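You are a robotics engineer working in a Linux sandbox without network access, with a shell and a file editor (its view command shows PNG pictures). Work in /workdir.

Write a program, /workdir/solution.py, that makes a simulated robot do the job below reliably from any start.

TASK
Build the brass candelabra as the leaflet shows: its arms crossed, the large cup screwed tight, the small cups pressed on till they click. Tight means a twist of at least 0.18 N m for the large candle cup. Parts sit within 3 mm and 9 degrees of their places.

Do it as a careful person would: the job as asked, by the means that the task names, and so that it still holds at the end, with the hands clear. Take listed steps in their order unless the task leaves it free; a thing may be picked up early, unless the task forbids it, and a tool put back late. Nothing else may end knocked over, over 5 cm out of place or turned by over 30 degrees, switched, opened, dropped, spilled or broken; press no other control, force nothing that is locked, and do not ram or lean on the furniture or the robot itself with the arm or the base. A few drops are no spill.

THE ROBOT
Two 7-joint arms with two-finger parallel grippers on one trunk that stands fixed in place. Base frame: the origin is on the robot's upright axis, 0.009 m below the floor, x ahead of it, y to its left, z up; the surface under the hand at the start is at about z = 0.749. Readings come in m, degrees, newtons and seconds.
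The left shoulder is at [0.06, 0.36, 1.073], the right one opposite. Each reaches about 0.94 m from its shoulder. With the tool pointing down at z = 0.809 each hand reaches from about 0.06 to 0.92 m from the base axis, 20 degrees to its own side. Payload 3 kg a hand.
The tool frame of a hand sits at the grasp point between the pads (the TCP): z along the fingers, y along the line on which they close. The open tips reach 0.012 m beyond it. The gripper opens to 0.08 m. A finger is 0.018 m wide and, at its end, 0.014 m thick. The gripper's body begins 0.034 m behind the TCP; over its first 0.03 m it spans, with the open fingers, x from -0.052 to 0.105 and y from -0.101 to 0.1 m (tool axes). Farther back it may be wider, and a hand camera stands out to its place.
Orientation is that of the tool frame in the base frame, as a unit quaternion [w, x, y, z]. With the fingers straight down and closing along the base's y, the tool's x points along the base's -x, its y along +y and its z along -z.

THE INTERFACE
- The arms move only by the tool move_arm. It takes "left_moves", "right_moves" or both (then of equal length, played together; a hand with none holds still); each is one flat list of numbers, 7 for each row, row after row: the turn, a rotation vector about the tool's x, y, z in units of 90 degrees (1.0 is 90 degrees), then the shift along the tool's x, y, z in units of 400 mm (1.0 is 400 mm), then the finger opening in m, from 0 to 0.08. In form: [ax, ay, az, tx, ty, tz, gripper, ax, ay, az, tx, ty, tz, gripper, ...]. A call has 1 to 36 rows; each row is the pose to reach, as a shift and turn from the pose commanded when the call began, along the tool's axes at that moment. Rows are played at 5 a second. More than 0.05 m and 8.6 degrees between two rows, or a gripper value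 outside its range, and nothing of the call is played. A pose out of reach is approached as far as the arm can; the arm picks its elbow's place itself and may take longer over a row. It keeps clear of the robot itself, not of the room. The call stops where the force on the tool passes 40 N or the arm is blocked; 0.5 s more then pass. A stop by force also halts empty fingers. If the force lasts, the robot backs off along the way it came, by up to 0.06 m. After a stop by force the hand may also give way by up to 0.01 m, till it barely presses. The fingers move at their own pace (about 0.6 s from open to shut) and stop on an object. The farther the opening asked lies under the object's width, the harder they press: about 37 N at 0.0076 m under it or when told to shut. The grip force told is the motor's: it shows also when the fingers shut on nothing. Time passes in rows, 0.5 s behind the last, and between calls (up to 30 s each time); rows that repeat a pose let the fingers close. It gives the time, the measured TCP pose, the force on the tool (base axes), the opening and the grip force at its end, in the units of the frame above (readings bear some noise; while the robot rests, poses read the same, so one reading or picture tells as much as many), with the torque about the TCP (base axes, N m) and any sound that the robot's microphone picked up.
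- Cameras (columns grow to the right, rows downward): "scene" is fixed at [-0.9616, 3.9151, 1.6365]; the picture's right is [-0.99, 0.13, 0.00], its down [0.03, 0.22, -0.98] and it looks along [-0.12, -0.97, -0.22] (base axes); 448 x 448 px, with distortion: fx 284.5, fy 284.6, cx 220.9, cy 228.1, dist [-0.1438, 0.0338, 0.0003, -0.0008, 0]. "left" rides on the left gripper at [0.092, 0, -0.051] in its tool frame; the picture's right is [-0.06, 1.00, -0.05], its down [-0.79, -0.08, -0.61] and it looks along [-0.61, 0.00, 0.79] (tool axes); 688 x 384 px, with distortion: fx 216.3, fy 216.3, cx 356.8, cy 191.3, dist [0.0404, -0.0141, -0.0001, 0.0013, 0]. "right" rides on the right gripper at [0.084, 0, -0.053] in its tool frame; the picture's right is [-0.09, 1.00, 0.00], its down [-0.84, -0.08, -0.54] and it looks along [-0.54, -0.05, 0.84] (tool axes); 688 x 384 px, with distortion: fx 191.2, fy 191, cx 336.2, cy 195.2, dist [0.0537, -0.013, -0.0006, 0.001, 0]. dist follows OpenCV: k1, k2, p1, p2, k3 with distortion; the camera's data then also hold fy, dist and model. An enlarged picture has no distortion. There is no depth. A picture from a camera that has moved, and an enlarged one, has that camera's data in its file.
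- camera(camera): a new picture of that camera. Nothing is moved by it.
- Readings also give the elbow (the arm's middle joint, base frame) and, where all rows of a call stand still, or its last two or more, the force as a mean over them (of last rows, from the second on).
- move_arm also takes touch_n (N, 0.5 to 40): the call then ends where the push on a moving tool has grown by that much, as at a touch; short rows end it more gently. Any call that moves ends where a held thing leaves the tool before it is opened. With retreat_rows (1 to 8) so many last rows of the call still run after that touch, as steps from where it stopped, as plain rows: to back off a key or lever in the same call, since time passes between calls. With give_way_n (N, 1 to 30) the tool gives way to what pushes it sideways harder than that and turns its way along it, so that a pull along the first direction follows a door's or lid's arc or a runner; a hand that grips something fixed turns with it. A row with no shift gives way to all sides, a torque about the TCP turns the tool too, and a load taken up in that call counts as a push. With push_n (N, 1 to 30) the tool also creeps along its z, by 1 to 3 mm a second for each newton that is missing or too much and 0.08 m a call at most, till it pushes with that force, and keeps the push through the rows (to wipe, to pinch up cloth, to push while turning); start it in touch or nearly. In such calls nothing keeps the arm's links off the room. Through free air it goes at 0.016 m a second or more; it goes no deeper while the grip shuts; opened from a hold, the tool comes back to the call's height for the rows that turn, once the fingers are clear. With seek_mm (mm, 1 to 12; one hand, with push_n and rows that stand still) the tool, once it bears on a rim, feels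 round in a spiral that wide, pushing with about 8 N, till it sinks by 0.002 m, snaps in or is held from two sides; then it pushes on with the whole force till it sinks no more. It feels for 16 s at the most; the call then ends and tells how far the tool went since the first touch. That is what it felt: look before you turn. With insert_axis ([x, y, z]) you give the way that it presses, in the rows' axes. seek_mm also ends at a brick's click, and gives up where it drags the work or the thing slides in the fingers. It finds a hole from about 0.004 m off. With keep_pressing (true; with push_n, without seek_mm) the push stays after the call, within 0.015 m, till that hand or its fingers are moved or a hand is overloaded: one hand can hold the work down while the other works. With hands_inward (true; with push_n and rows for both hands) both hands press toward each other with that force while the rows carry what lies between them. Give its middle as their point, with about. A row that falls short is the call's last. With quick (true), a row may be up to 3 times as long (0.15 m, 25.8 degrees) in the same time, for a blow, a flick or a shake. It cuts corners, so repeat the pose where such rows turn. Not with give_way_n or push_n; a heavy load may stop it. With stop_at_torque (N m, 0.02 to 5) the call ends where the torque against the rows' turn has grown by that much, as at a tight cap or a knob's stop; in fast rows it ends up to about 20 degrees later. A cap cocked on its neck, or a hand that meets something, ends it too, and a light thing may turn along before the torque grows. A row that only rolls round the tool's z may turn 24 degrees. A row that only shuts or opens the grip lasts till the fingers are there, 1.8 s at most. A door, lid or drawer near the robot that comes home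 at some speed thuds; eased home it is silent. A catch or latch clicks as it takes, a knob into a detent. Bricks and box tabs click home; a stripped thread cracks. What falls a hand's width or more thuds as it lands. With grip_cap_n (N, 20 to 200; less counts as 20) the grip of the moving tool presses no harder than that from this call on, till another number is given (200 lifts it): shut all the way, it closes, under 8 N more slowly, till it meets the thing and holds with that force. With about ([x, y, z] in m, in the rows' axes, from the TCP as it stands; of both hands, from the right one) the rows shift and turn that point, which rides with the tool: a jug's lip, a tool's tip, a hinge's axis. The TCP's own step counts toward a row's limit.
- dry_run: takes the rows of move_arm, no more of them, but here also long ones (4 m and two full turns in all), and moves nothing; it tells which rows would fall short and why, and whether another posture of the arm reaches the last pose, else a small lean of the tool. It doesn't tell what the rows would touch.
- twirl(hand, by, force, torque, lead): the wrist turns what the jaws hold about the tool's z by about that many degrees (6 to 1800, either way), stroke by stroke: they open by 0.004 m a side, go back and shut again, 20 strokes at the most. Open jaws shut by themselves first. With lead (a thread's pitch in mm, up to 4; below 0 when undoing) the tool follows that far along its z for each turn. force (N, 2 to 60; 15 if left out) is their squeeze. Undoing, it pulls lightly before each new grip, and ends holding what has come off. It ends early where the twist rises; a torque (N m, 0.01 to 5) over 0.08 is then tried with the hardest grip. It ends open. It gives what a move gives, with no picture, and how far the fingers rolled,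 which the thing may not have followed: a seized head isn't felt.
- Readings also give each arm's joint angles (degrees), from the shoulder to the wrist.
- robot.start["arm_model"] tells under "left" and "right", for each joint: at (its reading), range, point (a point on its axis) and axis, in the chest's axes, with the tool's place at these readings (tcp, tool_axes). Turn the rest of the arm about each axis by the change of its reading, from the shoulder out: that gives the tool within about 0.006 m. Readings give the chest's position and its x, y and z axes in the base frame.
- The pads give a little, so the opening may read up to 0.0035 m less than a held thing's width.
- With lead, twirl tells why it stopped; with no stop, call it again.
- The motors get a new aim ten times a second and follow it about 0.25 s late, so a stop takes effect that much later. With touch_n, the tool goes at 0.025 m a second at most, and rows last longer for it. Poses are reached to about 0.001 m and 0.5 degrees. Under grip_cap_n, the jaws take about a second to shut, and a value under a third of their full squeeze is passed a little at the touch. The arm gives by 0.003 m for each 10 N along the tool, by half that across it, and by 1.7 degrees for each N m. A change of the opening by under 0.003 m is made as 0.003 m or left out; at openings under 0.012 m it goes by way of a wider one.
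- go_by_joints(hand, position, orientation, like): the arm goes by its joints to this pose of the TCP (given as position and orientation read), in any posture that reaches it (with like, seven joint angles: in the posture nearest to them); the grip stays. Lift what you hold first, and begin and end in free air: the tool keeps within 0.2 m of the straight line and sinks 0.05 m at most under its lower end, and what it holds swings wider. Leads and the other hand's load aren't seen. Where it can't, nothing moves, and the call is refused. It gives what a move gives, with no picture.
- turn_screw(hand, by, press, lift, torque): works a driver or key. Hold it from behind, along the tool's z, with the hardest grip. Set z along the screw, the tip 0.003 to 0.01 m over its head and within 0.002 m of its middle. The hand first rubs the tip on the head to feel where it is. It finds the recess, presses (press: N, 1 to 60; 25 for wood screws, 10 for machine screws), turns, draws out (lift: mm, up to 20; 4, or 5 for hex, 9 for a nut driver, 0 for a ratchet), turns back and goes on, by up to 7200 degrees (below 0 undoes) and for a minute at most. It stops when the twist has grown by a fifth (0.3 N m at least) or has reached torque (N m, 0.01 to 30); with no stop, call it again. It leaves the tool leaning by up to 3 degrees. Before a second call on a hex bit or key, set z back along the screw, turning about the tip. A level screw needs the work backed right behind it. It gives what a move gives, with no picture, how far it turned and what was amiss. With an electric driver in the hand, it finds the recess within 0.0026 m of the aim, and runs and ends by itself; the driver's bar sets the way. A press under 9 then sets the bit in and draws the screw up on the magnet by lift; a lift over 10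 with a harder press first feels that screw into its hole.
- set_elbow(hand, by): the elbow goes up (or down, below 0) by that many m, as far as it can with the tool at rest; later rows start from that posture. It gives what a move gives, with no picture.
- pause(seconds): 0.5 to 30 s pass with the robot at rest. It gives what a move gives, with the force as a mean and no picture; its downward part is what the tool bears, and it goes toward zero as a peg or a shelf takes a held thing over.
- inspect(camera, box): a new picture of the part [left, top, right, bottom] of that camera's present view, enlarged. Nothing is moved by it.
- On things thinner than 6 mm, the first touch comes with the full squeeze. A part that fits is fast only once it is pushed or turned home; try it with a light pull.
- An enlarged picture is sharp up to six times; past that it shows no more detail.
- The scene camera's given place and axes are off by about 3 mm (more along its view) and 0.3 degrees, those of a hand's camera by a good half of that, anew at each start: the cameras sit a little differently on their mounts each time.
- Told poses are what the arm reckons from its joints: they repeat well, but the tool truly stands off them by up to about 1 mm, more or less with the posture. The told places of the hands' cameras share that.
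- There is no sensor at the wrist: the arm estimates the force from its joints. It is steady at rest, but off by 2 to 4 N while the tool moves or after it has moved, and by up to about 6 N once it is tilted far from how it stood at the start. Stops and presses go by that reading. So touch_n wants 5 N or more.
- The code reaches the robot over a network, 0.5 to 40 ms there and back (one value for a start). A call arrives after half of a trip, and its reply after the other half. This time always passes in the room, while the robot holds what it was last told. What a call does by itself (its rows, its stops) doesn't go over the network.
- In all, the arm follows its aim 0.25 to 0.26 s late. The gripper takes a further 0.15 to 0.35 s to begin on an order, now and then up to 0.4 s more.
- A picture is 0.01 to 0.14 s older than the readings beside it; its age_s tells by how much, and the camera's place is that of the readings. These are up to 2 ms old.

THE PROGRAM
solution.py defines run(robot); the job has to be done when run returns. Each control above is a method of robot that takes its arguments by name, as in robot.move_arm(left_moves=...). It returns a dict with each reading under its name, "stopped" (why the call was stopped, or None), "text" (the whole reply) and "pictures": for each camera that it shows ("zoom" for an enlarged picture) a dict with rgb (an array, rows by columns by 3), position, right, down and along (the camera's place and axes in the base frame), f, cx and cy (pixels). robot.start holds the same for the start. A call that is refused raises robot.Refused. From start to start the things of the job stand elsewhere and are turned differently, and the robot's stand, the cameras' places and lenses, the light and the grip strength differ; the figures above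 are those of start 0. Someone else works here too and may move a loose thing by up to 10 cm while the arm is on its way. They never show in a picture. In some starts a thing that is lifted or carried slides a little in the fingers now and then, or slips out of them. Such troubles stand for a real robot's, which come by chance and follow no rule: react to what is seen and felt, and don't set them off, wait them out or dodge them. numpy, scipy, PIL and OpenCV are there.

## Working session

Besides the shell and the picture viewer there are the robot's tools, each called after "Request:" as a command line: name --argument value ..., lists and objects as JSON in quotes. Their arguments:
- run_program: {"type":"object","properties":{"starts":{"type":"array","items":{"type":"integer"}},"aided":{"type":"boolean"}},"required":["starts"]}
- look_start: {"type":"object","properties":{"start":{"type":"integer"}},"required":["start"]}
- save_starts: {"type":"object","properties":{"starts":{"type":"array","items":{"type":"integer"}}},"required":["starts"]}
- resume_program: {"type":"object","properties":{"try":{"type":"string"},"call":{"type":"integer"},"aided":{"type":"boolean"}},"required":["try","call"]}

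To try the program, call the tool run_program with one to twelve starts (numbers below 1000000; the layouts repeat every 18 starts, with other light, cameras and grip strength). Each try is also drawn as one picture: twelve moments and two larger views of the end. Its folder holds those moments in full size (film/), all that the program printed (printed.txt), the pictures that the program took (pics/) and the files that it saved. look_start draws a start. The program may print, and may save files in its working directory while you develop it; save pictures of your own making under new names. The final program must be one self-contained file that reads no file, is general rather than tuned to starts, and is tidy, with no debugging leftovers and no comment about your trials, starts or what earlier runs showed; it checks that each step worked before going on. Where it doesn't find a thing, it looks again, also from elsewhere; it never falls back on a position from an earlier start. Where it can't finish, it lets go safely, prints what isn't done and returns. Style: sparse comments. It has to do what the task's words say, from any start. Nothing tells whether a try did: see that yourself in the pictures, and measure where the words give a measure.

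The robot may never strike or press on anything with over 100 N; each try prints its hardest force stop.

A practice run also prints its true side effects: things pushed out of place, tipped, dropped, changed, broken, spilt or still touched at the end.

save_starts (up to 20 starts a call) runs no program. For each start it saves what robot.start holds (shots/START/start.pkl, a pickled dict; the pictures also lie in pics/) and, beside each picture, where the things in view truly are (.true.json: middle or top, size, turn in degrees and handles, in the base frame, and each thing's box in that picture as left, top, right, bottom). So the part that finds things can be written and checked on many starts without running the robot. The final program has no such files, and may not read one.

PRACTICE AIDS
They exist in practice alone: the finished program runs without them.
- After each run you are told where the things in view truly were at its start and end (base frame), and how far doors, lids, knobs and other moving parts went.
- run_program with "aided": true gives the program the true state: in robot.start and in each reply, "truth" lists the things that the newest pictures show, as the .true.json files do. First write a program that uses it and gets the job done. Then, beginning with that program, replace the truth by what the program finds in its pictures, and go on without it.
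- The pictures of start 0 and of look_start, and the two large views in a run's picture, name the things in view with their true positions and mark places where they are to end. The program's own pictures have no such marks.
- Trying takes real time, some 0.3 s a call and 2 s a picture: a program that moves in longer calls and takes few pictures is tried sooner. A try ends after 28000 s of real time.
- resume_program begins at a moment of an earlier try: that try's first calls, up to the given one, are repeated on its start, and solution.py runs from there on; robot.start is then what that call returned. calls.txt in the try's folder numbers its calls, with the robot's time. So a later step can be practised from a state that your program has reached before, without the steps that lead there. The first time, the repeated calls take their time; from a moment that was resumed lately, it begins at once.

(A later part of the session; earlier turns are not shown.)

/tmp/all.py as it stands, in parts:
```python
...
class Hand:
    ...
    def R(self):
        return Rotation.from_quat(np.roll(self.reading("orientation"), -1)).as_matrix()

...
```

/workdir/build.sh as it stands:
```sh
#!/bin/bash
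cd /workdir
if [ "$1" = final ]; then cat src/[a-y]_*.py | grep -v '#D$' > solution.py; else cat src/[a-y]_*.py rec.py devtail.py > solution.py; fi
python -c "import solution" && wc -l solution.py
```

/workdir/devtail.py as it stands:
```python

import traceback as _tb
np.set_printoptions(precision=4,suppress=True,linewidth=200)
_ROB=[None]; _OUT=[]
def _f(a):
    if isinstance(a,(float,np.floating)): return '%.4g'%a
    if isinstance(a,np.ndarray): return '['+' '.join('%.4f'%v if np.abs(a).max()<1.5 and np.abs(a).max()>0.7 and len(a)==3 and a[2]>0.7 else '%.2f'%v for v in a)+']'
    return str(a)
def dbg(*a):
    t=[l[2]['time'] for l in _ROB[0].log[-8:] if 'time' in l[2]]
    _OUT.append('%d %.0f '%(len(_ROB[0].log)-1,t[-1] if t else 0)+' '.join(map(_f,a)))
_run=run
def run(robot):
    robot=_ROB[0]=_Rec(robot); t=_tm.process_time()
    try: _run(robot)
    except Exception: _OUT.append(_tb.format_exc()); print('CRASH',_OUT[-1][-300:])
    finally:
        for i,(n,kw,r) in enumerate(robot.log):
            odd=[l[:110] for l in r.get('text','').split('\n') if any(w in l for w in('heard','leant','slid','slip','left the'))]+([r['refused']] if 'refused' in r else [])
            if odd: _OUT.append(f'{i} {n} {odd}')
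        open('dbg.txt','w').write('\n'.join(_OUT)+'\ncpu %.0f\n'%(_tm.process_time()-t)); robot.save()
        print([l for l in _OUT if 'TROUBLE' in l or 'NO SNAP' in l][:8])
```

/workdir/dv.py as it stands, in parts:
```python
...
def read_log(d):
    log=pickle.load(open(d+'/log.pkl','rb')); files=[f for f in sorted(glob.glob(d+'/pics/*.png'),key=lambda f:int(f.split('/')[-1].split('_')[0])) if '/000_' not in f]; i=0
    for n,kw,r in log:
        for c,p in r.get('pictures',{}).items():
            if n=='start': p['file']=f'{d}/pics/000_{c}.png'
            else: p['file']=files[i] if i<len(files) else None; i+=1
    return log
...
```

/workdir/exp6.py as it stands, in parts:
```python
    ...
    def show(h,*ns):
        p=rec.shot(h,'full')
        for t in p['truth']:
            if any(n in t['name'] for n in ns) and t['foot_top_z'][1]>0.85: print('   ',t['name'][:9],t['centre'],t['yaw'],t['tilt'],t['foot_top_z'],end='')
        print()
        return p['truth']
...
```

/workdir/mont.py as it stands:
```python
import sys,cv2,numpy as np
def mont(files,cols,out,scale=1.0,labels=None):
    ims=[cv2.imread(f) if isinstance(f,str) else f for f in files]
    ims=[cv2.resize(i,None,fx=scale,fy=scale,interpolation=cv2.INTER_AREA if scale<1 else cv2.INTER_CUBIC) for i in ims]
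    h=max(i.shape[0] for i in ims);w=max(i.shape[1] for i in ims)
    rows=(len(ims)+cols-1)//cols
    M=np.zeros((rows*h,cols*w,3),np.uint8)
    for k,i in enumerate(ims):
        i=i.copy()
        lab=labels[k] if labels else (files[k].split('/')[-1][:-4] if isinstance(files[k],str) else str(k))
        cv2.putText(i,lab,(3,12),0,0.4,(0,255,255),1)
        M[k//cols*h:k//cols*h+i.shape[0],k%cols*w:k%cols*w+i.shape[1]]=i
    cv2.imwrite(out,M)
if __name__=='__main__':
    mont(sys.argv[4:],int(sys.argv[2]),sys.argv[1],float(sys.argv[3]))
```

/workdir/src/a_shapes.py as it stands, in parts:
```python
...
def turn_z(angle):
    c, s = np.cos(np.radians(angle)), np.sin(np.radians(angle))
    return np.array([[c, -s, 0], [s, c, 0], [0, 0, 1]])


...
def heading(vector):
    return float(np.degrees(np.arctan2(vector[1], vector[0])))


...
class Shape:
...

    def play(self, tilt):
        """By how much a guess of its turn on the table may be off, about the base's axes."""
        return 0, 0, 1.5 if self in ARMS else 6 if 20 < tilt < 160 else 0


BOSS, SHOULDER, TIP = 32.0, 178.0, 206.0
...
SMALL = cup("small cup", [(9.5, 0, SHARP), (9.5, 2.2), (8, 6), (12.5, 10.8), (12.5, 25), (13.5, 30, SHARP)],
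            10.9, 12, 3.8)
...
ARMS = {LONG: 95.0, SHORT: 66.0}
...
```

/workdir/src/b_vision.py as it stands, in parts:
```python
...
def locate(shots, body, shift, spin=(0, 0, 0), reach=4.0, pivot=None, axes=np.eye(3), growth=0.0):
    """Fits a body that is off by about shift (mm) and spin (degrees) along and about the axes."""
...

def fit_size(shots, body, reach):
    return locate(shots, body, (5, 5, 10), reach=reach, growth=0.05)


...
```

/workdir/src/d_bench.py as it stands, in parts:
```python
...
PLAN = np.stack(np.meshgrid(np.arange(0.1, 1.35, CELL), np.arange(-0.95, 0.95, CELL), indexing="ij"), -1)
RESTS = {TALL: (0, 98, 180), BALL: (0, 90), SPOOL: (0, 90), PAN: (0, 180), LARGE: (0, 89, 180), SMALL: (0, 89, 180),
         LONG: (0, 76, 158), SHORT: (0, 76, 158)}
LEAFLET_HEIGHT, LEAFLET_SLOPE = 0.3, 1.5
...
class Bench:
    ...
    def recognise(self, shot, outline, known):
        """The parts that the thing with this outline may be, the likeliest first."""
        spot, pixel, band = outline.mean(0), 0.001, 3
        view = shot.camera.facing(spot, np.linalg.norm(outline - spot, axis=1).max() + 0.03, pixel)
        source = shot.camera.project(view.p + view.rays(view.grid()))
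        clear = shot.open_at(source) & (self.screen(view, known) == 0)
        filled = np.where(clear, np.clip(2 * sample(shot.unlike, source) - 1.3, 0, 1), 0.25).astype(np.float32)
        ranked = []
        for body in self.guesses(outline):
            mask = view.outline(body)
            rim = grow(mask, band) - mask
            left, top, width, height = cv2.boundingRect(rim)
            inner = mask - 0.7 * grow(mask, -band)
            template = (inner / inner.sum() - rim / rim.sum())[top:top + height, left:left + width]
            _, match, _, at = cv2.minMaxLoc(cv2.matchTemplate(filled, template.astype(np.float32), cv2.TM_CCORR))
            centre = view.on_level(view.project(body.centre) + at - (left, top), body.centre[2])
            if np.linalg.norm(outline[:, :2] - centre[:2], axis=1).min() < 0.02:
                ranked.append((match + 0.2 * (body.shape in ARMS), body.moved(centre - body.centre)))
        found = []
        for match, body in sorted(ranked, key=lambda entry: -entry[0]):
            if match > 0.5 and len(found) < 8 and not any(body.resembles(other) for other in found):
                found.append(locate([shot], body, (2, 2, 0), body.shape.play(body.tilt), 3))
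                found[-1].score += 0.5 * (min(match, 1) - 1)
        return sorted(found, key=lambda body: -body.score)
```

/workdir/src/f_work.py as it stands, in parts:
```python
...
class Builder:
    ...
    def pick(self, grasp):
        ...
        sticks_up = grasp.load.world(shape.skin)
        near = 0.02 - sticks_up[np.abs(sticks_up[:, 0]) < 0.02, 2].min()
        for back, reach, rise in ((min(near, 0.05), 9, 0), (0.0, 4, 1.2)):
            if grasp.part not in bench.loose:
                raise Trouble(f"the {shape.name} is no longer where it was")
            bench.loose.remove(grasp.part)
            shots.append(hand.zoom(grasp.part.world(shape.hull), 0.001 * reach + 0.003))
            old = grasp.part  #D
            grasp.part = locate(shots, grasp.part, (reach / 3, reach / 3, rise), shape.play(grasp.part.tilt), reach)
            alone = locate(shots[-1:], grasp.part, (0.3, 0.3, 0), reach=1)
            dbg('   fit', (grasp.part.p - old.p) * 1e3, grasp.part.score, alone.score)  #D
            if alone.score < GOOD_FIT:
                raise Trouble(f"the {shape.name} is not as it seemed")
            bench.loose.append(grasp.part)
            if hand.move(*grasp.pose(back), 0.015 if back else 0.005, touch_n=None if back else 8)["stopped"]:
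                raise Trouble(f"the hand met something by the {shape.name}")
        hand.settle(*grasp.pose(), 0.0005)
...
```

```bash
cd /workdir && cat runs/012_start3/dbg.txt
```

```text
13 18 disc [0.7167 0.1574 0.7491] 0.0009934 0.7242
28 32   calib 5 [0.20 0.20 0.10 0.20 0.10] [0.20 -0.20 -0.20 0.20 0.00]
28 32   yaws [24.88 24.81 19.39 26.10 13.45] [0.59, 0.66, 0.55, 0.51, 0.55]
28 32   calib 10 [0.30 0.10 0.30 0.40 0.30 1.50 0.30 0.10 4.00 0.20] [0.20 -0.10 -0.20 0.30 0.10 -0.00 -0.00 -0.00 -0.00 -0.00]
28 32   yaws [23.23 23.83 21.58 26.19 23.65] [0.64, 0.68, 0.58, 0.55, 0.53]
28 32   calib 10 [0.30 0.10 0.50 0.40 0.10 0.30 0.20 0.10 0.20 0.60] [0.20 -0.10 -0.30 0.20 -0.00 -0.00 -0.00 -0.00 -0.00 -0.00]
28 32 foot right [0.7141 0.1564 0.7476] 23.6 1.02 [-1.56 -1.12 -1.67 -0.13 0.01 -0.15]
44 54   calib 5 [0.20 0.00 0.10 0.10 0.00] [-0.10 -0.10 0.10 0.10 -0.00]
44 54   yaws [21.04 20.11 23.96 20.54 20.87] [0.62, 0.66, 0.66, 0.57, 0.64]
44 54   calib 10 [0.20 0.10 0.20 0.10 0.20 0.30 0.20 0.40 0.20 0.10] [-0.20 0.00 0.00 0.10 -0.10 -0.00 0.00 0.00 0.00 -0.00]
44 54   yaws [20.94 20.11 20.21 20.64 21.40] [0.64, 0.67, 0.65, 0.58, 0.65]
44 54   calib 10 [0.30 0.10 0.20 0.20 0.20 0.20 0.10 0.30 0.20 0.10] [-0.10 0.10 0.00 0.20 -0.00 0.00 0.00 -0.00 0.00 0.00]
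44 54 foot left [0.7141 0.1566 0.7519] 110.7 1.003 [-1.81 -2.39 1.10 -0.04 -0.03 -0.10]
47 63   see [0.6493 -0.2001 0.7647] [('short arm', 0, 0.73), ('stem ball', 90, 0.31)]
48 63   see [0.5794 0.4509 0.7647] [('tall stem piece', 0, 0.7), ('stem ball', 90, 0.21)]
49 63   see [0.8048 0.2732 0.7647] [('drip pan', 0, 0.75), ('drip pan', 180, 0.38)]
50 63   see [0.5237 0.1088 0.7647] [('large cup', 89, 0.53), ('small cup', 89, 0.4)]
51 63   see [0.6015 -0.0562 0.7647] [('stem ball', 0, 0.59), ('large cup', 0, 0.25)]
52 63   see [0.6490 0.5301 0.7647] [('small cup', 0, 0.75), ('small cup', 89, 0.35)]
53 0   see [0.7141 0.3074 0.7647] [('small cup', 0, 0.74), ('stem spool', 0, 0.29)]
54 0   see [0.5716 -0.1138 0.7647] [('small cup', 0, 0.75), ('stem spool', 0, 0.28)]
55 0   see [0.5940 0.0707 0.7647] [('stem spool', 0, 0.66), ('small cup', 0, 0.38)]
56 0   see [0.7281 -0.1466 0.7647] [('small cup', 0, 0.74), ('stem spool', 0, 0.36)]
57 0   see [0.4675 0.7517 0.7647] []
60 66   see [0.6543 0.3612 0.7647] [('long arm', 0, 0.67), ('long arm', 158, 0.34)]
60 66 MOUNT tall stem piece 0.236
60 66 pick tall stem piece left [0.5778 0.4386 0.7801] 0 yaw 0 tilt 45
64 74    fit [0.32 0.58 0.00] 0.6823 0.6823
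66 75    fit [-0.39 0.10 -1.36] 0.7461 0.7863
71 80    grip 0.0257 0.0263 [-0.4127 -0.3466 0.8986]
72 80    load [0.20 0.24 -0.05] [0.00 0.06 -0.00] 0.744 0 0
78 87    sight [-0.08 0.09 -0.86] 0.5346
79 87    load [-0.66 -0.20 0.30] [-0.00 -0.00 -0.00] 0.7386 0 0
83 97    thread 0 height 46.12 top 174 goal 46 [0.15 0.02] [-2.10 -1.70 -2.30]
86 100    seen [0.12 0.35 0.20] [-0.13 -0.06 -0.00] 0.7168
86 100 MOUNT stem ball 0.5624
86 100 pick stem ball right [0.6015 -0.0558 0.7618] 0 yaw 90 tilt 45
92 110    fit [-0.22 -1.35 0.00] 0.6781 0.678
94 112    fit [0.1927 0.2663 0.7609] 0.5419 0.617
99 117    grip 0.0351 0.03641 [0.11 0.31 0.28]
100 117    load [0.01 -0.05 0.38] [0.34 0.07 0.00] 0.7165 0 0
107 126    sight [-0.15 0.60 -0.18] 0.4839
108 126    load [-0.49 0.15 0.36] [-0.08 -0.15 0.00] 0.779 0 0
112 135    thread 0 height 28.12 top 114 goal 28 [-0.05 0.19] [0.00 -1.30 -0.10]
115 138    seen [0.16 -0.00 -0.62] [0.87 0.58 0.00] 0.6914
115 138 MOUNT long arm 0.2049
115 138 pick long arm left [0.6571 0.3625 0.7680] 0 yaw 0 tilt 0
120 147    fit [0.48 -0.59 0.00] 0.5544 0.5541
122 149    fit [0.16 0.29 -0.74] 0.6186 0.6524
127 154    grip 0.0254 0.02427 [-0.62 0.24 0.05]
128 154    load [-0.78 0.18 0.31] [0.35 -0.12 -0.57] 0.6781 0 0
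135 161    sight [0.24 -0.46 -1.06] 0.6455
136 161    load [-0.79 0.06 -0.70] [0.08 0.30 0.53] 0.7426 0 0
140 168    thread 0 height 53.44 top 90 goal 52 [0.26 -0.73] [0.30 -1.20 -1.10]
143 170    seen [-0.62 0.01 -0.09] [0.02 0.07 0.35] 0.7662
143 170 MOUNT stem spool 0.0012
143 170 pick stem spool left [0.5945 0.0713 0.7639] 0 yaw 270 tilt 0
149 175    fit [-0.20 -0.91 0.00] 0.7198 0.7198
151 177    fit [0.04 -0.53 -0.95] 0.8081 0.8159
156 182    grip 0.0242 0.0263 [-0.54 0.05 -0.40]
157 182    load [0.19 0.18 -0.25] [-0.08 -0.02 0.00] 0.7997 0 0
163 188    sight [0.02 0.11 -0.26] 0.6242
164 188    load [0.18 0.05 0.17] [-0.03 0.05 -0.00] 0.8052 0 0
168 195    thread 0 height 24.69 top 72 goal 24 [-0.21 0.15] [-0.90 0.50 -0.50]
171 198    seen [0.16 -0.23 -0.72] [-0.04 -0.12 -0.00] 0.7732
171 198 MOUNT short arm 1.985
171 198 pick short arm right [0.6483 -0.1927 0.7680] 0 yaw 180 tilt 20
176 205    fit [-0.33 0.09 0.00] 0.6983 0.6967
178 207    fit [-0.14 0.06 0.58] 0.6945 0.7019
180 210    grip 0.025 0.02427 [0.23 -0.09 -0.25]
181 210    load [-0.24 -0.14 0.27] [0.00 -0.02 -0.07] 0.7218 0 0
188 222    sight [0.57 0.50 0.31] 0.5662
189 222    load [0.16 0.32 -0.05] [-0.32 -0.03 0.08] 0.7188 0 0
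193 229    thread 0 height 1.538 top 44 goal 2 [0.07 -0.34] [0.80 -1.00 1.70]
196 232    seen [-0.20 -0.07 -0.42] [-0.48 -0.27 -0.12] 0.719
196 232 MOUNT drip pan 1.593
196 232 pick drip pan left [0.8073 0.2754 0.7568] 0 yaw 255 tilt -20
201 241    fit [0.04 -0.47 0.00] 0.7402 0.7403
203 243    fit [-0.08 -0.76 -0.67] 0.8041 0.8055
206 247    grip 0.0511 0.05259 [-0.22 0.24 0.21]
207 247    load [0.04 0.09 -0.23] [-0.02 0.05 -0.00] 0.7624 0 0
214 256    sight [-0.09 0.21 -0.34] 0.7591
215 256    load [0.07 -0.22 -0.08] [0.06 0.06 -0.00] 0.7814 0 0
219 261    thread 0 height 1.166 top 26 goal 1 [0.69 -0.10] [-1.00 0.50 -1.00]
222 264    seen [0.72 0.08 -0.32] [-0.01 -0.21 -0.00] 0.7973
222 264 MOUNT large cup inf
222 264 shift 1.618 [0.6208 -0.2308 0.7820]
222 264 pick large cup right [0.5259 0.1087 0.7649] 89 yaw 90 tilt -20
227 276    fit [-3.06 -0.89 0.00] 0.5617 0.5615
229 277    fit [0.28 0.14 -0.27] 0.305 0.04844
229 277 TROUBLE the large cup is not as it seemed
234 283   see [0.4967 0.0652 0.7647] [('large cup', 89, 0.32), ('stem ball', 90, 0.19)]
237 285   see [0.4960 0.0648 0.7647] [('large cup', 89, 0.22), ('stem ball', 90, 0.15)]
242 292   see [0.4956 0.0655 0.7647] [('large cup', 89, 0.45), ('small cup', 89, 0.35)]
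243 292   see [0.4808 0.7527 0.7647] []
243 292 MOUNT large cup inf
243 292 shift 1.052 [0.5451 0.3189 0.7818]
243 292 pick large cup left [0.4976 0.0682 0.7649] 89 yaw 270 tilt 60
247 300    fit [-1.38 -1.56 0.00] 0.3483 0.3483
247 300 TROUBLE the large cup is not as it seemed
251 304   see [0.4959 0.0656 0.7647] [('large cup', 89, 0.44), ('small cup', 89, 0.3)]
252 304   see [0.4599 0.7511 0.7647] []
252 304 MOUNT large cup inf
252 304 shift 1.051 [0.5451 0.3189 0.7818]
252 304 pick large cup left [0.4976 0.0684 0.7649] 89 yaw 270 tilt 60
256 312    fit [-1.16 -1.65 0.00] 0.3522 0.352
256 312 TROUBLE the large cup is not as it seemed
261 318   see [0.4956 0.0656 0.7647] [('large cup', 89, 0.43), ('small cup', 89, 0.38)]
262 318   see [0.4923 0.7535 0.7647] []
265 321   see [0.4946 0.0644 0.7647] [('large cup', 89, 0.4), ('stem ball', 90, 0.23)]
269 326   see [0.4963 0.0656 0.7647] [('large cup', 89, 0.31), ('stem ball', 90, 0.2)]
272 328   see [0.4957 0.0642 0.7647] [('large cup', 89, 0.23), ('stem ball', 90, 0.16)]
275 330   see [0.4951 0.0656 0.7647] [('large cup', 89, 0.21), ('small cup', 89, 0.16)]
281 339   see [0.4943 0.0638 0.7647] [('large cup', 89, 0.4), ('stem ball', 90, 0.21)]
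284 342   see [0.4954 0.0664 0.7647] [('large cup', 89, 0.38), ('stem spool', 90, 0.23)]
284 342 TROUBLE there is no clear way for the arm
287 344   see [0.4955 0.0656 0.7647] [('large cup', 89, 0.46), ('small cup', 89, 0.37)]
288 344   see [0.4699 0.7518 0.7647] []
288 344 MOUNT large cup inf
288 344 shift 1.046 [0.5451 0.3189 0.7818]
288 344 pick large cup left [0.4975 0.0683 0.7649] 89 yaw 270 tilt 60
292 353    fit [-1.30 -1.67 0.00] 0.3531 0.352
292 353 TROUBLE the large cup is not as it seemed
296 357   see [0.4955 0.0657 0.7647] [('large cup', 89, 0.43), ('small cup', 89, 0.36)]
297 357   see [0.4667 0.7517 0.7647] []
297 357 MOUNT large cup inf
297 357 shift 1.046 [0.5451 0.3189 0.7818]
297 357 pick large cup left [0.4976 0.0683 0.7649] 89 yaw 270 tilt 60
301 365    fit [-1.27 -1.90 0.00] 0.3492 0.3493
301 365 TROUBLE the large cup is not as it seemed
305 369   see [0.4956 0.0659 0.7647] [('large cup', 89, 0.43), ('small cup', 89, 0.38)]
306 369   see [0.4661 0.7515 0.7647] []
309 372   see [0.4944 0.0640 0.7647] [('large cup', 89, 0.41), ('stem ball', 90, 0.23)]
313 377   see [0.4966 0.0653 0.7647] [('large cup', 89, 0.3), ('stem ball', 90, 0.18)]
316 379   see [0.4952 0.0644 0.7647] [('large cup', 89, 0.22), ('stem ball', 90, 0.16)]
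319 382   see [0.4954 0.0649 0.7647] [('large cup', 89, 0.23), ('small cup', 89, 0.17)]
325 392   see [0.4940 0.0632 0.7647] [('large cup', 89, 0.42), ('stem ball', 90, 0.21)]
325 392 MOUNT large cup inf
325 392 shift 0.9983 [0.5451 0.3189 0.7818]
325 392 pick large cup left [0.4970 0.0697 0.7649] 89 yaw 270 tilt 60
330 402    fit [0.50 -3.85 0.00] 0.3455 0.3447
330 402 TROUBLE the large cup is not as it seemed
334 406   see [0.4955 0.0652 0.7647] [('large cup', 89, 0.44), ('small cup', 89, 0.36)]
335 406   see [0.4700 0.7516 0.7647] []
335 406 MOUNT large cup inf
335 406 shift 1.05 [0.5451 0.3189 0.7818]
335 406 pick large cup left [0.4975 0.0683 0.7649] 89 yaw 270 tilt 60
339 414    fit [-1.22 -1.74 0.00] 0.3535 0.3568
339 414 TROUBLE the large cup is not as it seemed
344 420   see [0.4954 0.0657 0.7647] [('large cup', 89, 0.43), ('small cup', 89, 0.37)]
345 420   see [0.4663 0.7515 0.7647] []
345 420 MOUNT large cup inf
345 420 shift 1.055 [0.5451 0.3189 0.7818]
345 420 pick large cup left [0.4976 0.0681 0.7649] 89 yaw 270 tilt 60
349 428    fit [-1.39 -1.43 0.00] 0.3494 0.3491
349 428 TROUBLE the large cup is not as it seemed
cpu 68
```

View /workdir/runs/012_start3/film.png

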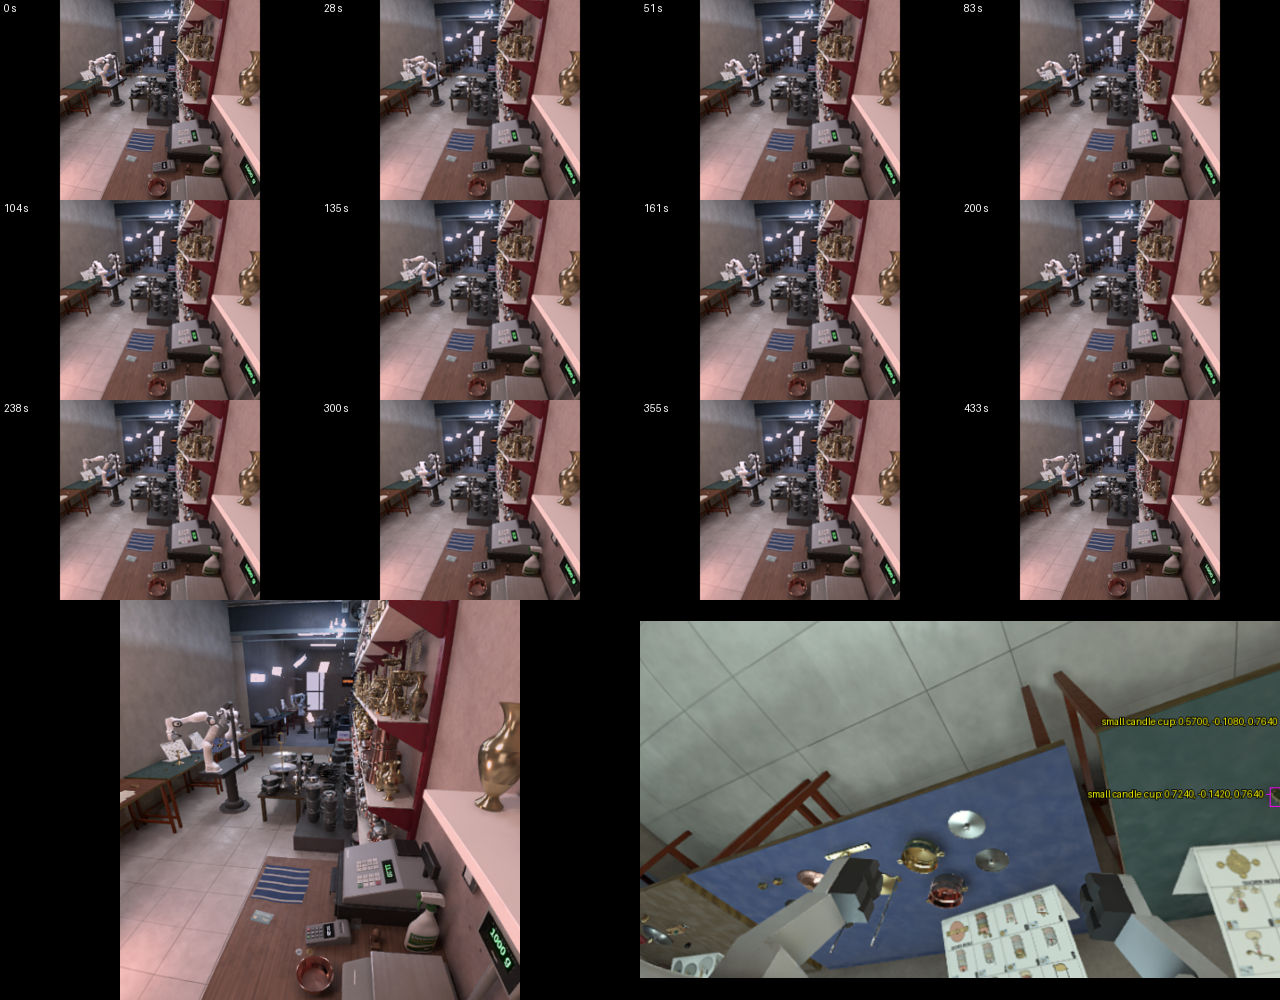

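```bash
cd /workdir && cat > show.py <<'E'
# usage: show.py rundir cols scale calls...
from dv import *
d=sys.argv[1]; log=read_log(d); fs=[];ls=[]
for a in sys.argv[4:]:
    c,_,cam=a.partition(':')
    for k,p in log[int(c)][2].get('pictures',{}).items():
        if (cam and k.startswith(cam)) or (not cam and k!='scene'): fs.append(p['file']); ls.append(f'{c} {log[int(c)][0]} {k}')
mont(fs,int(sys.argv[2]),'v/a.png',float(sys.argv[3]),ls)
E
cat > calls.py <<'E'
from dv import *
log=read_log(sys.argv[1])
for i in range(int(sys.argv[2]),min(len(log),int(sys.argv[3])+1)):
    n,kw,r=log[i]; h=kw.get('hand') or kw.get('camera') or ('left' if 'left_moves' in kw else 'right')
    k={a:(len(b)//7 if 'moves' in a else b) for a,b in kw.items() if a not in('position','orientation','like','box','hand','camera')}
    print(i,n,h,k,r.get('time'),r.get(h+'_position',''),r.get(h+'_opening',''),r.get(h+'_contact_force',''),r.get('stopped') or '',r.get('refused',''))
    if len(sys.argv)>4:
        for t in r.get('truth',[]):
            if sys.argv[4] in t['name']: print('      T',t['name'],t['centre'],t.get('yaw'),t.get('tilt'))
E
python calls.py runs/012_start3 220 236 large; python show.py runs/012_start3 2 0.8 226 227 228:r 229 242 247
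```

```text
220 move_arm left {'left_moves': 2} 262.5 [0.7137, 0.1569, 0.9489] 0.0628 [-0.9, 0.4, -0.1]  
      T large candle cup [0.525, 0.109, 0.764] -82.0 90
221 move_arm left {'left_moves': 6} 264.2 [0.6927, 0.1599, 1.0051] 0.0628 [-1.0, -0.4, -1.8]  
      T large candle cup [0.525, 0.109, 0.764] -82.0 90
222 inspect left {} None     
      T large candle cup [0.525, 0.109, 0.764] -82.0 90
223 move_arm right {'right_moves': 2} 269.6 [0.3303, -0.6198, 1.18] 0.0441 [0.4, -1.7, 2.7]  
      T large candle cup [0.525, 0.109, 0.764] -82.0 90
224 go_by_joints left {} 272.1 [0.3299, 0.6199, 1.18] 0.0628 [0.0, 0.9, 0.7]  
      T large candle cup [0.525, 0.109, 0.764] -82.0 90
225 go_by_joints right {} 275.5 [0.4855, 0.1028, 0.8517] 0.0441 [0.9, -0.8, 2.5]  
      T large candle cup [0.525, 0.109, 0.764] -82.0 90
226 camera right {} None     
      T large candle cup [0.525, 0.109, 0.764] -82.0 90
227 inspect right {} None     
      T large candle cup [0.525, 0.109, 0.764] -82.0 90
228 move_arm right {'right_moves': 4} 277.0 [0.5011, 0.1063, 0.8008] 0.0441 [0.5, -2.4, 2.4]  
      T large candle cup [0.496, 0.066, 0.764] 148.0 80
229 inspect right {} None     
      T large candle cup [0.496, 0.066, 0.764] 148.0 80
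230 move_arm right {'right_moves': 6} 278.8 [0.4802, 0.1026, 0.8567] 0.0441 [-0.4, -1.8, 1.8]  
      T large candle cup [0.496, 0.067, 0.764] 148.0 80
231 move_arm right {'right_moves': 2} 280.1 [0.4802, 0.1026, 0.8566] 0.08 [-0.2, -2.2, 2.1]  
      T large candle cup [0.496, 0.067, 0.764] 148.0 80
232 go_by_joints right {} 283.0 [0.5801, -0.1006, 1.2049] 0.08 [-0.2, -0.7, -0.1]  
      T large candle cup [0.496, 0.067, 0.764] 148.0 80
233 camera right {} None     
      T large candle cup [0.496, 0.067, 0.764] 148.0 80
234 inspect right {} None     
      T large candle cup [0.496, 0.067, 0.764] 148.0 80
235 go_by_joints right {} 284.7 [0.5791, -0.3806, 1.2051] 0.08 [0.3, -2.2, 1.0]  
      T large candle cup [0.496, 0.067, 0.764] 148.0 80
236 camera right {} None     
      T large candle cup [0.496, 0.067, 0.764] 148.0 80
```

View /workdir/v/a.png

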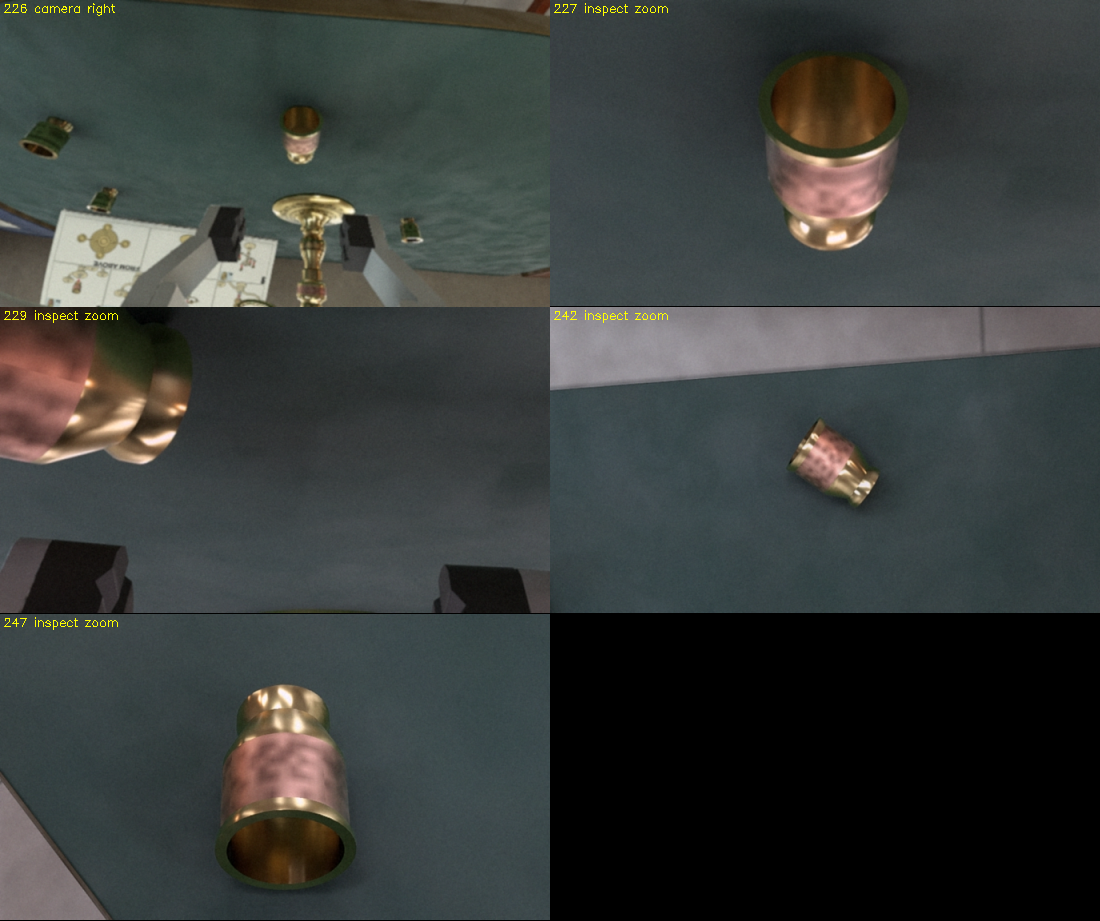

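```bash
cd /workdir && python - <<'E'
import re
def sub(f,a,b,n=1):
    s=open(f).read(); assert a in s,(f,a); open(f,'w').write(s.replace(a,b) if n==0 else s.replace(a,b,n))
sub('src/a_shapes.py','''
    def play(self, tilt):
        """By how much a guess of its turn on the table may be off, about the base's axes."""
        return 0, 0, 1.5 if self in ARMS else 6 if 20 < tilt < 160 else 0
''','')
sub('src/b_vision.py','''def fit_size(''','''def locate_loose(shots, part, reach, rise=0.0):
    """Fits a part that stands or lies on the table."""
    lying = 10 < part.tilt < 170
    spin = 4 * lying, 0, 1.5 if part.shape in ARMS else 6 * lying
    return locate(shots, part, (reach / 2, reach / 2, rise), spin, reach, axes=turn_z(heading(part.R[:, 0])))


def fit_size(''')
sub('src/d_bench.py','locate([shot], body, (2, 2, 0), body.shape.play(body.tilt), 3)','locate_loose([shot], body, 3)')
sub('src/d_bench.py','LARGE: (0, 89, 180), SMALL: (0, 89, 180),\n         ','LARGE: (0, 80, 89, 180),\n         SMALL: (0, 75, 89, 180), ')
sub('src/f_work.py','locate(shots, grasp.part, (reach / 3, reach / 3, rise), shape.play(grasp.part.tilt), reach)','locate_loose(shots, grasp.part, reach, rise)')
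open('ed.py','w').write('''def sub(f,a,b,n=1):
    import glob
    f=glob.glob('/workdir/src/'+f+'_*.py')[0] if len(f)==1 else f
    s=open(f).read(); assert s.count(a)>=1 and (n==0 or s.count(a)==n),(f,s.count(a),a); open(f,'w').write(s.replace(a,b))
''')
sub('devtail.py','log[-8:]','log[-20:]')
E
./build.sh
```

```text
1664 solution.py
```

Request:
run_program --starts '[3,0,6,12]' --aided true

```text
start 3: the program ran to its end; ended at 585 s after 412 calls; force stops 0; side effects: none; picture: runs/013_start3/film.png
truly, at the start (base frame, m): tall stem piece middle [0.577, 0.439, 0.779], turned -152.0 degrees; copper-banded stem ball middle [0.601, -0.056, 0.761], turned 121.0 degrees; long candelabra arm middle [0.656, 0.362, 0.767], turned -165.0 degrees; short stem spool middle [0.594, 0.071, 0.763], turned 130.0 degrees; short candelabra arm middle [0.648, -0.193, 0.767], turned 92.0 degrees; drip pan middle [0.807, 0.275, 0.756], turned -96.0 degrees; large candle cup middle [0.525, 0.109, 0.764], turned -82.0 degrees; small candle cup middle [0.647, 0.525, 0.764], turned -107.0 degrees; small candle cup middle [0.71, 0.304, 0.764], turned -64.0 degrees; small candle cup middle [0.57, -0.108, 0.764], turned 76.0 degrees; small candle cup middle [0.724, -0.142, 0.764], turned 143.0 degrees
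truly, at the end (base frame, m): tall stem piece middle [0.713, 0.156, 0.812], turned 112.0 degrees; copper-banded stem ball middle [0.713, 0.156, 0.854], turned -111.0 degrees; long candelabra arm middle [0.713, 0.156, 0.884], turned 113.0 degrees; short stem spool middle [0.714, 0.156, 0.898], turned 150.0 degrees; small candle cup middle [0.677, 0.245, 0.91], turned -11.0 degrees; small candle cup middle [0.75, 0.068, 0.91], turned -165.0 degrees
[]

start 0: the program ran to its end; ended at 302 s after 237 calls; force stops 0; side effects: ca pan is still touched; picture: runs/013_start0/film.png
truly, at the start (base frame, m): tall stem piece middle [0.795, 0.15, 0.781], turned -1.0 degrees; copper-banded stem ball middle [0.494, -0.164, 0.762], turned 162.0 degrees; long candelabra arm middle [0.736, -0.415, 0.768], turned 101.0 degrees; short stem spool middle [0.548, -0.29, 0.764], turned -101.0 degrees; short candelabra arm middle [0.746, 0.342, 0.768], turned -109.0 degrees; drip pan middle [0.55, 0.057, 0.757], turned -128.0 degrees; large candle cup middle [0.63, -0.119, 0.765], turned -10.0 degrees; small candle cup middle [0.484, 0.09, 0.762], turned -128.0 degrees; small candle cup middle [0.715, -0.226, 0.762], turned 44.0 degrees; small candle cup middle [0.505, -0.025, 0.762], turned -104.0 degrees; small candle cup middle [0.807, 0.093, 0.762], turned 118.0 degrees; candelabra foot middle [0.66, -0.011, 0.857], turned -87.0 degrees; candelabra leaflet middle [0.953, -0.398, 0.878], turned -108.0 degrees
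truly, at the end (base frame, m): tall stem piece middle [0.661, -0.011, 0.814], turned 77.0 degrees; short candelabra arm middle [0.66, -0.01, 0.937], turned 3.0 degrees; drip pan middle [0.549, 0.056, 0.787], turned -128.0 degrees; large candle cup middle [0.57, -0.161, 0.764], turned -101.0 degrees; small candle cup middle [0.484, 0.09, 0.762], turned -128.0 degrees; small candle cup middle [0.715, -0.226, 0.762], turned 44.0 degrees; small candle cup middle [0.505, -0.025, 0.762], turned -104.0 degrees; small candle cup middle [0.597, 0.212, 0.762], turned -120.0 degrees; candelabra foot middle [0.66, -0.011, 0.857], turned -87.0 degrees
Not finished, as there is no clear way for the arm. Not fitted: drip pan, large cup, small cup, small cup, small cup, small cup.
CRASH ^^^^^^^^^^^^^^^^^^
  File "solution.py", line 840, in travel
    for stop in self.route(p, R, obstacles):
                ~~~~~~~~~~^^^^^^^^^^^^^^^^^
  File "solution.py", line 830, in route
    raise Trouble("there is no clear way for the arm")
<run_path>.Trouble: there is no clear way for the arm

['123 160 TROUBLE the large cup is not as it seemed', '237 302 TROUBLE there is no clear way for the arm', '237 302 TROUBLE there is no clear way for the arm', '237 302 TROUBLE there is no clear way for the arm', '237 302 TROUBLE there is no clear way for the arm', '237 302 TROUBLE there is no clear way for the arm', '237 302 TROUBLE there is no clear way for the arm', '237 302 TROUBLE there is no clear way for the arm']

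start 6: the program ran to its end; ended at 309 s after 229 calls; force stops 0; side effects: none; picture: runs/013_start6/film.png
truly, at the start (base frame, m): tall stem piece middle [0.878, 0.005, 0.76], turned 42.0 degrees; copper-banded stem ball middle [0.659, -0.165, 0.742], turned 45.0 degrees; long candelabra arm middle [0.678, -0.28, 0.748], turned -113.0 degrees; short stem spool middle [0.478, -0.273, 0.744], turned 128.0 degrees; short candelabra arm middle [0.774, 0.367, 0.748], turned 27.0 degrees; drip pan middle [0.852, 0.14, 0.738], turned 173.0 degrees; large candle cup middle [0.718, 0.209, 0.745], turned -84.0 degrees; small candle cup middle [0.556, 0.168, 0.745], turned 105.0 degrees; small candle cup middle [0.592, 0.216, 0.745], turned -84.0 degrees; small candle cup middle [0.489, -0.119, 0.745], turned -95.0 degrees; small candle cup middle [0.536, -0.135, 0.745], turned -147.0 degrees; candelabra leaflet middle [0.866, -0.267, 0.86], turned -83.0 degrees; candelabra foot middle [0.635, 0.067, 0.83], turned -99.0 degrees
truly, at the end (base frame, m): tall stem piece middle [0.878, 0.005, 0.76], turned 42.0 degrees; copper-banded stem ball middle [0.681, -0.49, 0.742], turned 74.0 degrees; long candelabra arm middle [0.641, -0.31, 0.748], turned -180.0 degrees; short stem spool middle [0.478, -0.273, 0.744], turned 128.0 degrees; short candelabra arm middle [0.774, 0.367, 0.748], turned 27.0 degrees; large candle cup middle [0.523, -0.412, 0.75], turned -120.0 degrees; small candle cup middle [0.52, 0.509, 0.745], turned 135.0 degrees; small candle cup middle [0.489, -0.119, 0.745], turned -95.0 degrees; small candle cup middle [0.621, -0.17, 0.745], turned 138.0 degrees
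Not finished, as it took too many steps. Not fitted: tall stem piece, stem ball, long arm, stem spool, short arm, drip pan, large cup, small cup, small cup, small cup, small cup.
[]

start 12: the program ran to its end; ended at 479 s after 400 calls; force stops 2, the hardest at 88 N; side effects: ca top is still touched; picture: runs/013_start12/film.png
truly, at the start (base frame, m): tall stem piece middle [0.547, 0.229, 0.769], turned 69.0 degrees; copper-banded stem ball middle [0.342, 0.316, 0.751], turned -146.0 degrees; long candelabra arm middle [0.41, 0.484, 0.757], turned -177.0 degrees; short stem spool middle [0.44, -0.233, 0.753], turned 101.0 degrees; short candelabra arm middle [0.39, -0.058, 0.757], turned -145.0 degrees; drip pan middle [0.493, 0.308, 0.746], turned 61.0 degrees; large candle cup middle [0.338, 0.016, 0.753], turned -40.0 degrees; small candle cup middle [0.354, 0.371, 0.754], turned -107.0 degrees; small candle cup middle [0.634, 0.381, 0.754], turned 131.0 degrees; small candle cup middle [0.371, -0.137, 0.754], turned 42.0 degrees; small candle cup middle [0.55, -0.217, 0.754], turned -67.0 degrees; candelabra leaflet middle [0.745, -0.129, 0.871], turned -83.0 degrees; candelabra foot middle [0.472, 0.098, 0.843], turned -130.0 degrees
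truly, at the end (base frame, m): tall stem piece middle [0.506, 0.102, 0.802], turned 17.0 degrees; copper-banded stem ball middle [0.506, 0.102, 0.844], turned -128.0 degrees; long candelabra arm middle [0.506, 0.102, 0.875], turned 105.0 degrees; short stem spool middle [0.506, 0.101, 0.889], turned 104.0 degrees; short candelabra arm middle [0.505, 0.101, 0.921], turned -165.0 degrees; drip pan middle [0.506, 0.102, 0.929], turned -39.0 degrees; large candle cup middle [0.33, 0.621, 1.167], turned 16.0 degrees; small candle cup middle [0.354, 0.371, 0.754], turned -107.0 degrees; small candle cup middle [0.634, 0.381, 0.754], turned 131.0 degrees; small candle cup middle [0.371, -0.137, 0.754], turned 42.0 degrees; small candle cup middle [0.55, -0.217, 0.754], turned -67.0 degrees
Not finished, as the rod is not where it was. Not fitted: large cup, small cup, small cup, small cup, small cup.
['198 229 TROUBLE the drip pan is not as it seemed', '266 314 TROUBLE the right arm stopped: stopped (right hand): the force on the tool passed its limit at 74 N (the readings are from after the stop); the commanded pose is now the measured one', '277 328 TROUBLE the large cup is not as it seemed', '284 345 TROUBLE the left arm stopped: stopped (left hand): the force on the tool passed its limit at 88 N (the readings are from after the stop); the commanded pose is now the measured one', '322 391 TROUBLE the rod is not where it was', '347 417 TROUBLE the rod is not where it was', '372 446 TROUBLE the rod is not where it was', '398 475 TROUBLE the rod is not where it was']
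```

```bash
cd /workdir; awk '$1>=222' runs/013_start3/dbg.txt | grep -v ' see '
```

```text
223 270    thread 0 height 1.617 top 26 goal 1 [-0.09 0.23] [-0.90 0.00 -0.70]
226 272    seen [0.36 0.16 0.27] [0.02 -0.24 -0.00] 0.8007
226 272 MOUNT large cup inf
226 272 shift 1.54 [0.6209 -0.2309 0.7814]
226 272 pick large cup right [0.5253 0.1084 0.7639] 88 yaw 90 tilt -20
231 284    fit [0.24 -0.14 0.65] 0.6059 0.6039
233 286    fit [-0.11 -0.01 -0.05] 0.5139 0.6006
238 291    grip 0.0293 0.03045 [0.11 0.30 0.28]
239 291    load [1.08 -0.44 -0.38] [0.76 -0.94 0.00] 0.511 0.006 -14
244 298    load [0.04 0.44 0.36] [-0.23 0.22 0.00] 0.6756 0 0
246 302    set 60 0.432 True [3.40 -0.80 1.80]
249 307 MOUNT large cup 0.6242
249 307 pick large cup left [0.6219 -0.2322 0.7694] 0 yaw 90 tilt -10
254 316    fit [0.12 0.17 0.00] 0.4807 0.4798
256 317    fit [-0.7045 0.6345 1.0602] 0.5736 0.6357
259 321    grip 0.03 0.03045 [-0.09 -0.07 0.27]
260 321    load [0.13 -0.28 -0.14] [-0.37 -0.19 -0.00] 0.728 0 0
265 328    sight [-0.01 -0.17 -1.29] 0.5741
266 328    load [-0.14 -0.08 0.16] [-0.13 -0.04 0.00] 0.7563 0 0
268 330    thread 0 height 11.95 top 12 goal 3 [-0.24 0.24] [-2.90 0.10 -0.30]
273 335    thread 1 height 12.24 top 12 goal 3 [-0.20 -0.13] [-1.40 0.10 0.70]
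278 340    thread 2 height 5.839 top 12 goal 3 [-0.99 -0.09] [-3.90 2.00 1.20]
281 343    seen [-1.48 1.03 6.46] [-0.21 -0.36 -0.00] 0.6925
286 346 cup [-0.77 0.80 5.16] 0.357 0.5988
291 416 twirl [-0.28 -0.28 2.23] None
292 455 twirl [-0.28 -0.48 0.23] the twist at the wrist rose to the torque asked for
295 458    seen [-0.5299 1.3688 0.8294] [-0.39 -0.06 0.00] 0.6893
295 458 MOUNT small cup 0.4764
295 458 pick small cup left [0.6485 0.5257 0.7643] 0 yaw 330 tilt 0
300 463    fit [-0.87 -0.45 0.00] 0.7767 0.7767
302 464    fit [-0.37 0.14 0.70] 0.7705 0.7577
305 468    grip 0.0246 0.02639 [-0.37 0.28 0.29]
306 468    load [-0.29 -0.05 0.22] [0.09 -0.14 0.00] 0.7604 0 0
312 475    sight [-0.86 0.40 0.12] 0.6724
313 475    load [-0.27 0.13 -0.18] [0.04 -0.03 0.00] 0.763 0 0
317 480    thread 0 height 0.8771 top 8 goal -1 [0.64 0.22] [-0.30 0.00 2.80]
318 482    press 14 [0.6515 0.1319 0.9683] [-0.90 -0.10 13.80]
319 483    press 19 [0.6513 0.1316 0.9673] [-4.30 0.90 17.70]
322 486    seen [0.18 0.02 -0.45] [-0.04 -0.19 0.00] 0.745
322 486 MOUNT small cup 0.4742
322 486 pick small cup left [0.5700 -0.1092 0.7643] 0 yaw 270 tilt 0
327 490    fit [0.39 0.24 0.00] 0.7963 0.7963
329 492    fit [-0.0869 0.5380 1.0607] 0.721 0.7348
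333 496    grip 0.0254 0.02639 [0.19 -0.01 -0.08]
334 496    load [-0.51 0.21 0.20] [0.08 -0.20 0.00] 0.7528 0 0
341 503    sight [-1.49 0.37 -0.12] 0.7803
342 503    load [0.15 -0.36 -0.05] [-0.11 0.02 -0.00] 0.7842 0 0
346 508    thread 0 height 1.157 top 8 goal -1 [-0.46 0.02] [0.40 0.70 2.40]
347 510    press 14 [0.7747 0.1824 0.9680] [-0.20 0.50 13.40]
348 511    press 19 [0.7748 0.1825 0.9675] [-2.50 0.80 16.70]
351 515    seen [0.17 0.09 -0.45] [-0.01 -0.19 -0.00] 0.7953
351 515 MOUNT small cup 2.912
351 515 pick small cup left [0.7116 0.3035 0.7643] 0 yaw 240 tilt -10
356 522    fit [-0.77 -0.19 0.00] 0.782 0.782
358 523    fit [0.2898 0.6218 0.8922] 0.7285 0.7597
360 526    grip 0.0254 0.02639 [0.36 -0.02 -0.16]
361 526    load [-0.43 0.08 0.08] [0.08 0.10 -0.00] 0.7342 0 0
368 534    sight [-0.03 0.16 0.10] 0.6849
369 534    load [0.05 0.40 -0.82] [-0.16 -0.13 -0.00] 0.7428 0 0
373 539    thread 0 height 1.903 top 8 goal -1 [0.04 0.24] [-0.20 0.70 -0.70]
374 540    press 14 [0.6777 0.2463 0.9211] [-3.40 1.70 13.00]
375 542    press 19 [0.6780 0.2463 0.9208] [-5.00 1.70 17.80]
376 543    press 23 [0.6779 0.2465 0.9198] [-8.20 4.60 22.40]
379 547    seen [0.20 0.00 -0.25] [-0.10 -0.11 -0.00] 0.7706
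379 547 MOUNT small cup 1.844
379 547 pick small cup right [0.7248 -0.1431 0.7643] 0 yaw 30 tilt -10
384 553    fit [-0.51 0.78 0.00] 0.6362 0.6368
386 555    fit [0.28 0.31 -0.31] 0.608 0.7083
390 559    grip 0.0246 0.02639 [-0.09 -0.12 0.14]
391 559    load [-0.48 -0.17 0.18] [-0.73 -0.05 0.00] 0.7123 0 0
397 566    sight [-1.14 0.06 -1.04] 0.6471
398 566    load [0.47 0.47 -0.12] [-0.04 0.22 0.00] 0.7152 0 0
402 570    thread 0 height 0.9087 top 8 goal -1 [-0.20 0.23] [1.30 -2.30 4.40]
403 572    press 14 [0.7495 0.0673 0.9204] [-1.50 -3.80 13.10]
404 574    press 19 [0.7497 0.0674 0.9203] [-4.20 -5.90 19.00]
405 575    press 23 [0.7501 0.0674 0.9203] [-5.00 -6.20 21.60]
406 577    press 27 [0.7502 0.0670 0.9195] [-7.00 -9.80 25.10]
409 580    seen [1.38 0.62 -0.57] [0.11 -0.05 0.00] 0.7302
319 move_arm ['heard: snap']
348 move_arm ['heard: snap']
376 move_arm ['heard: snap']
406 move_arm ['heard: snap']
cpu 34
```

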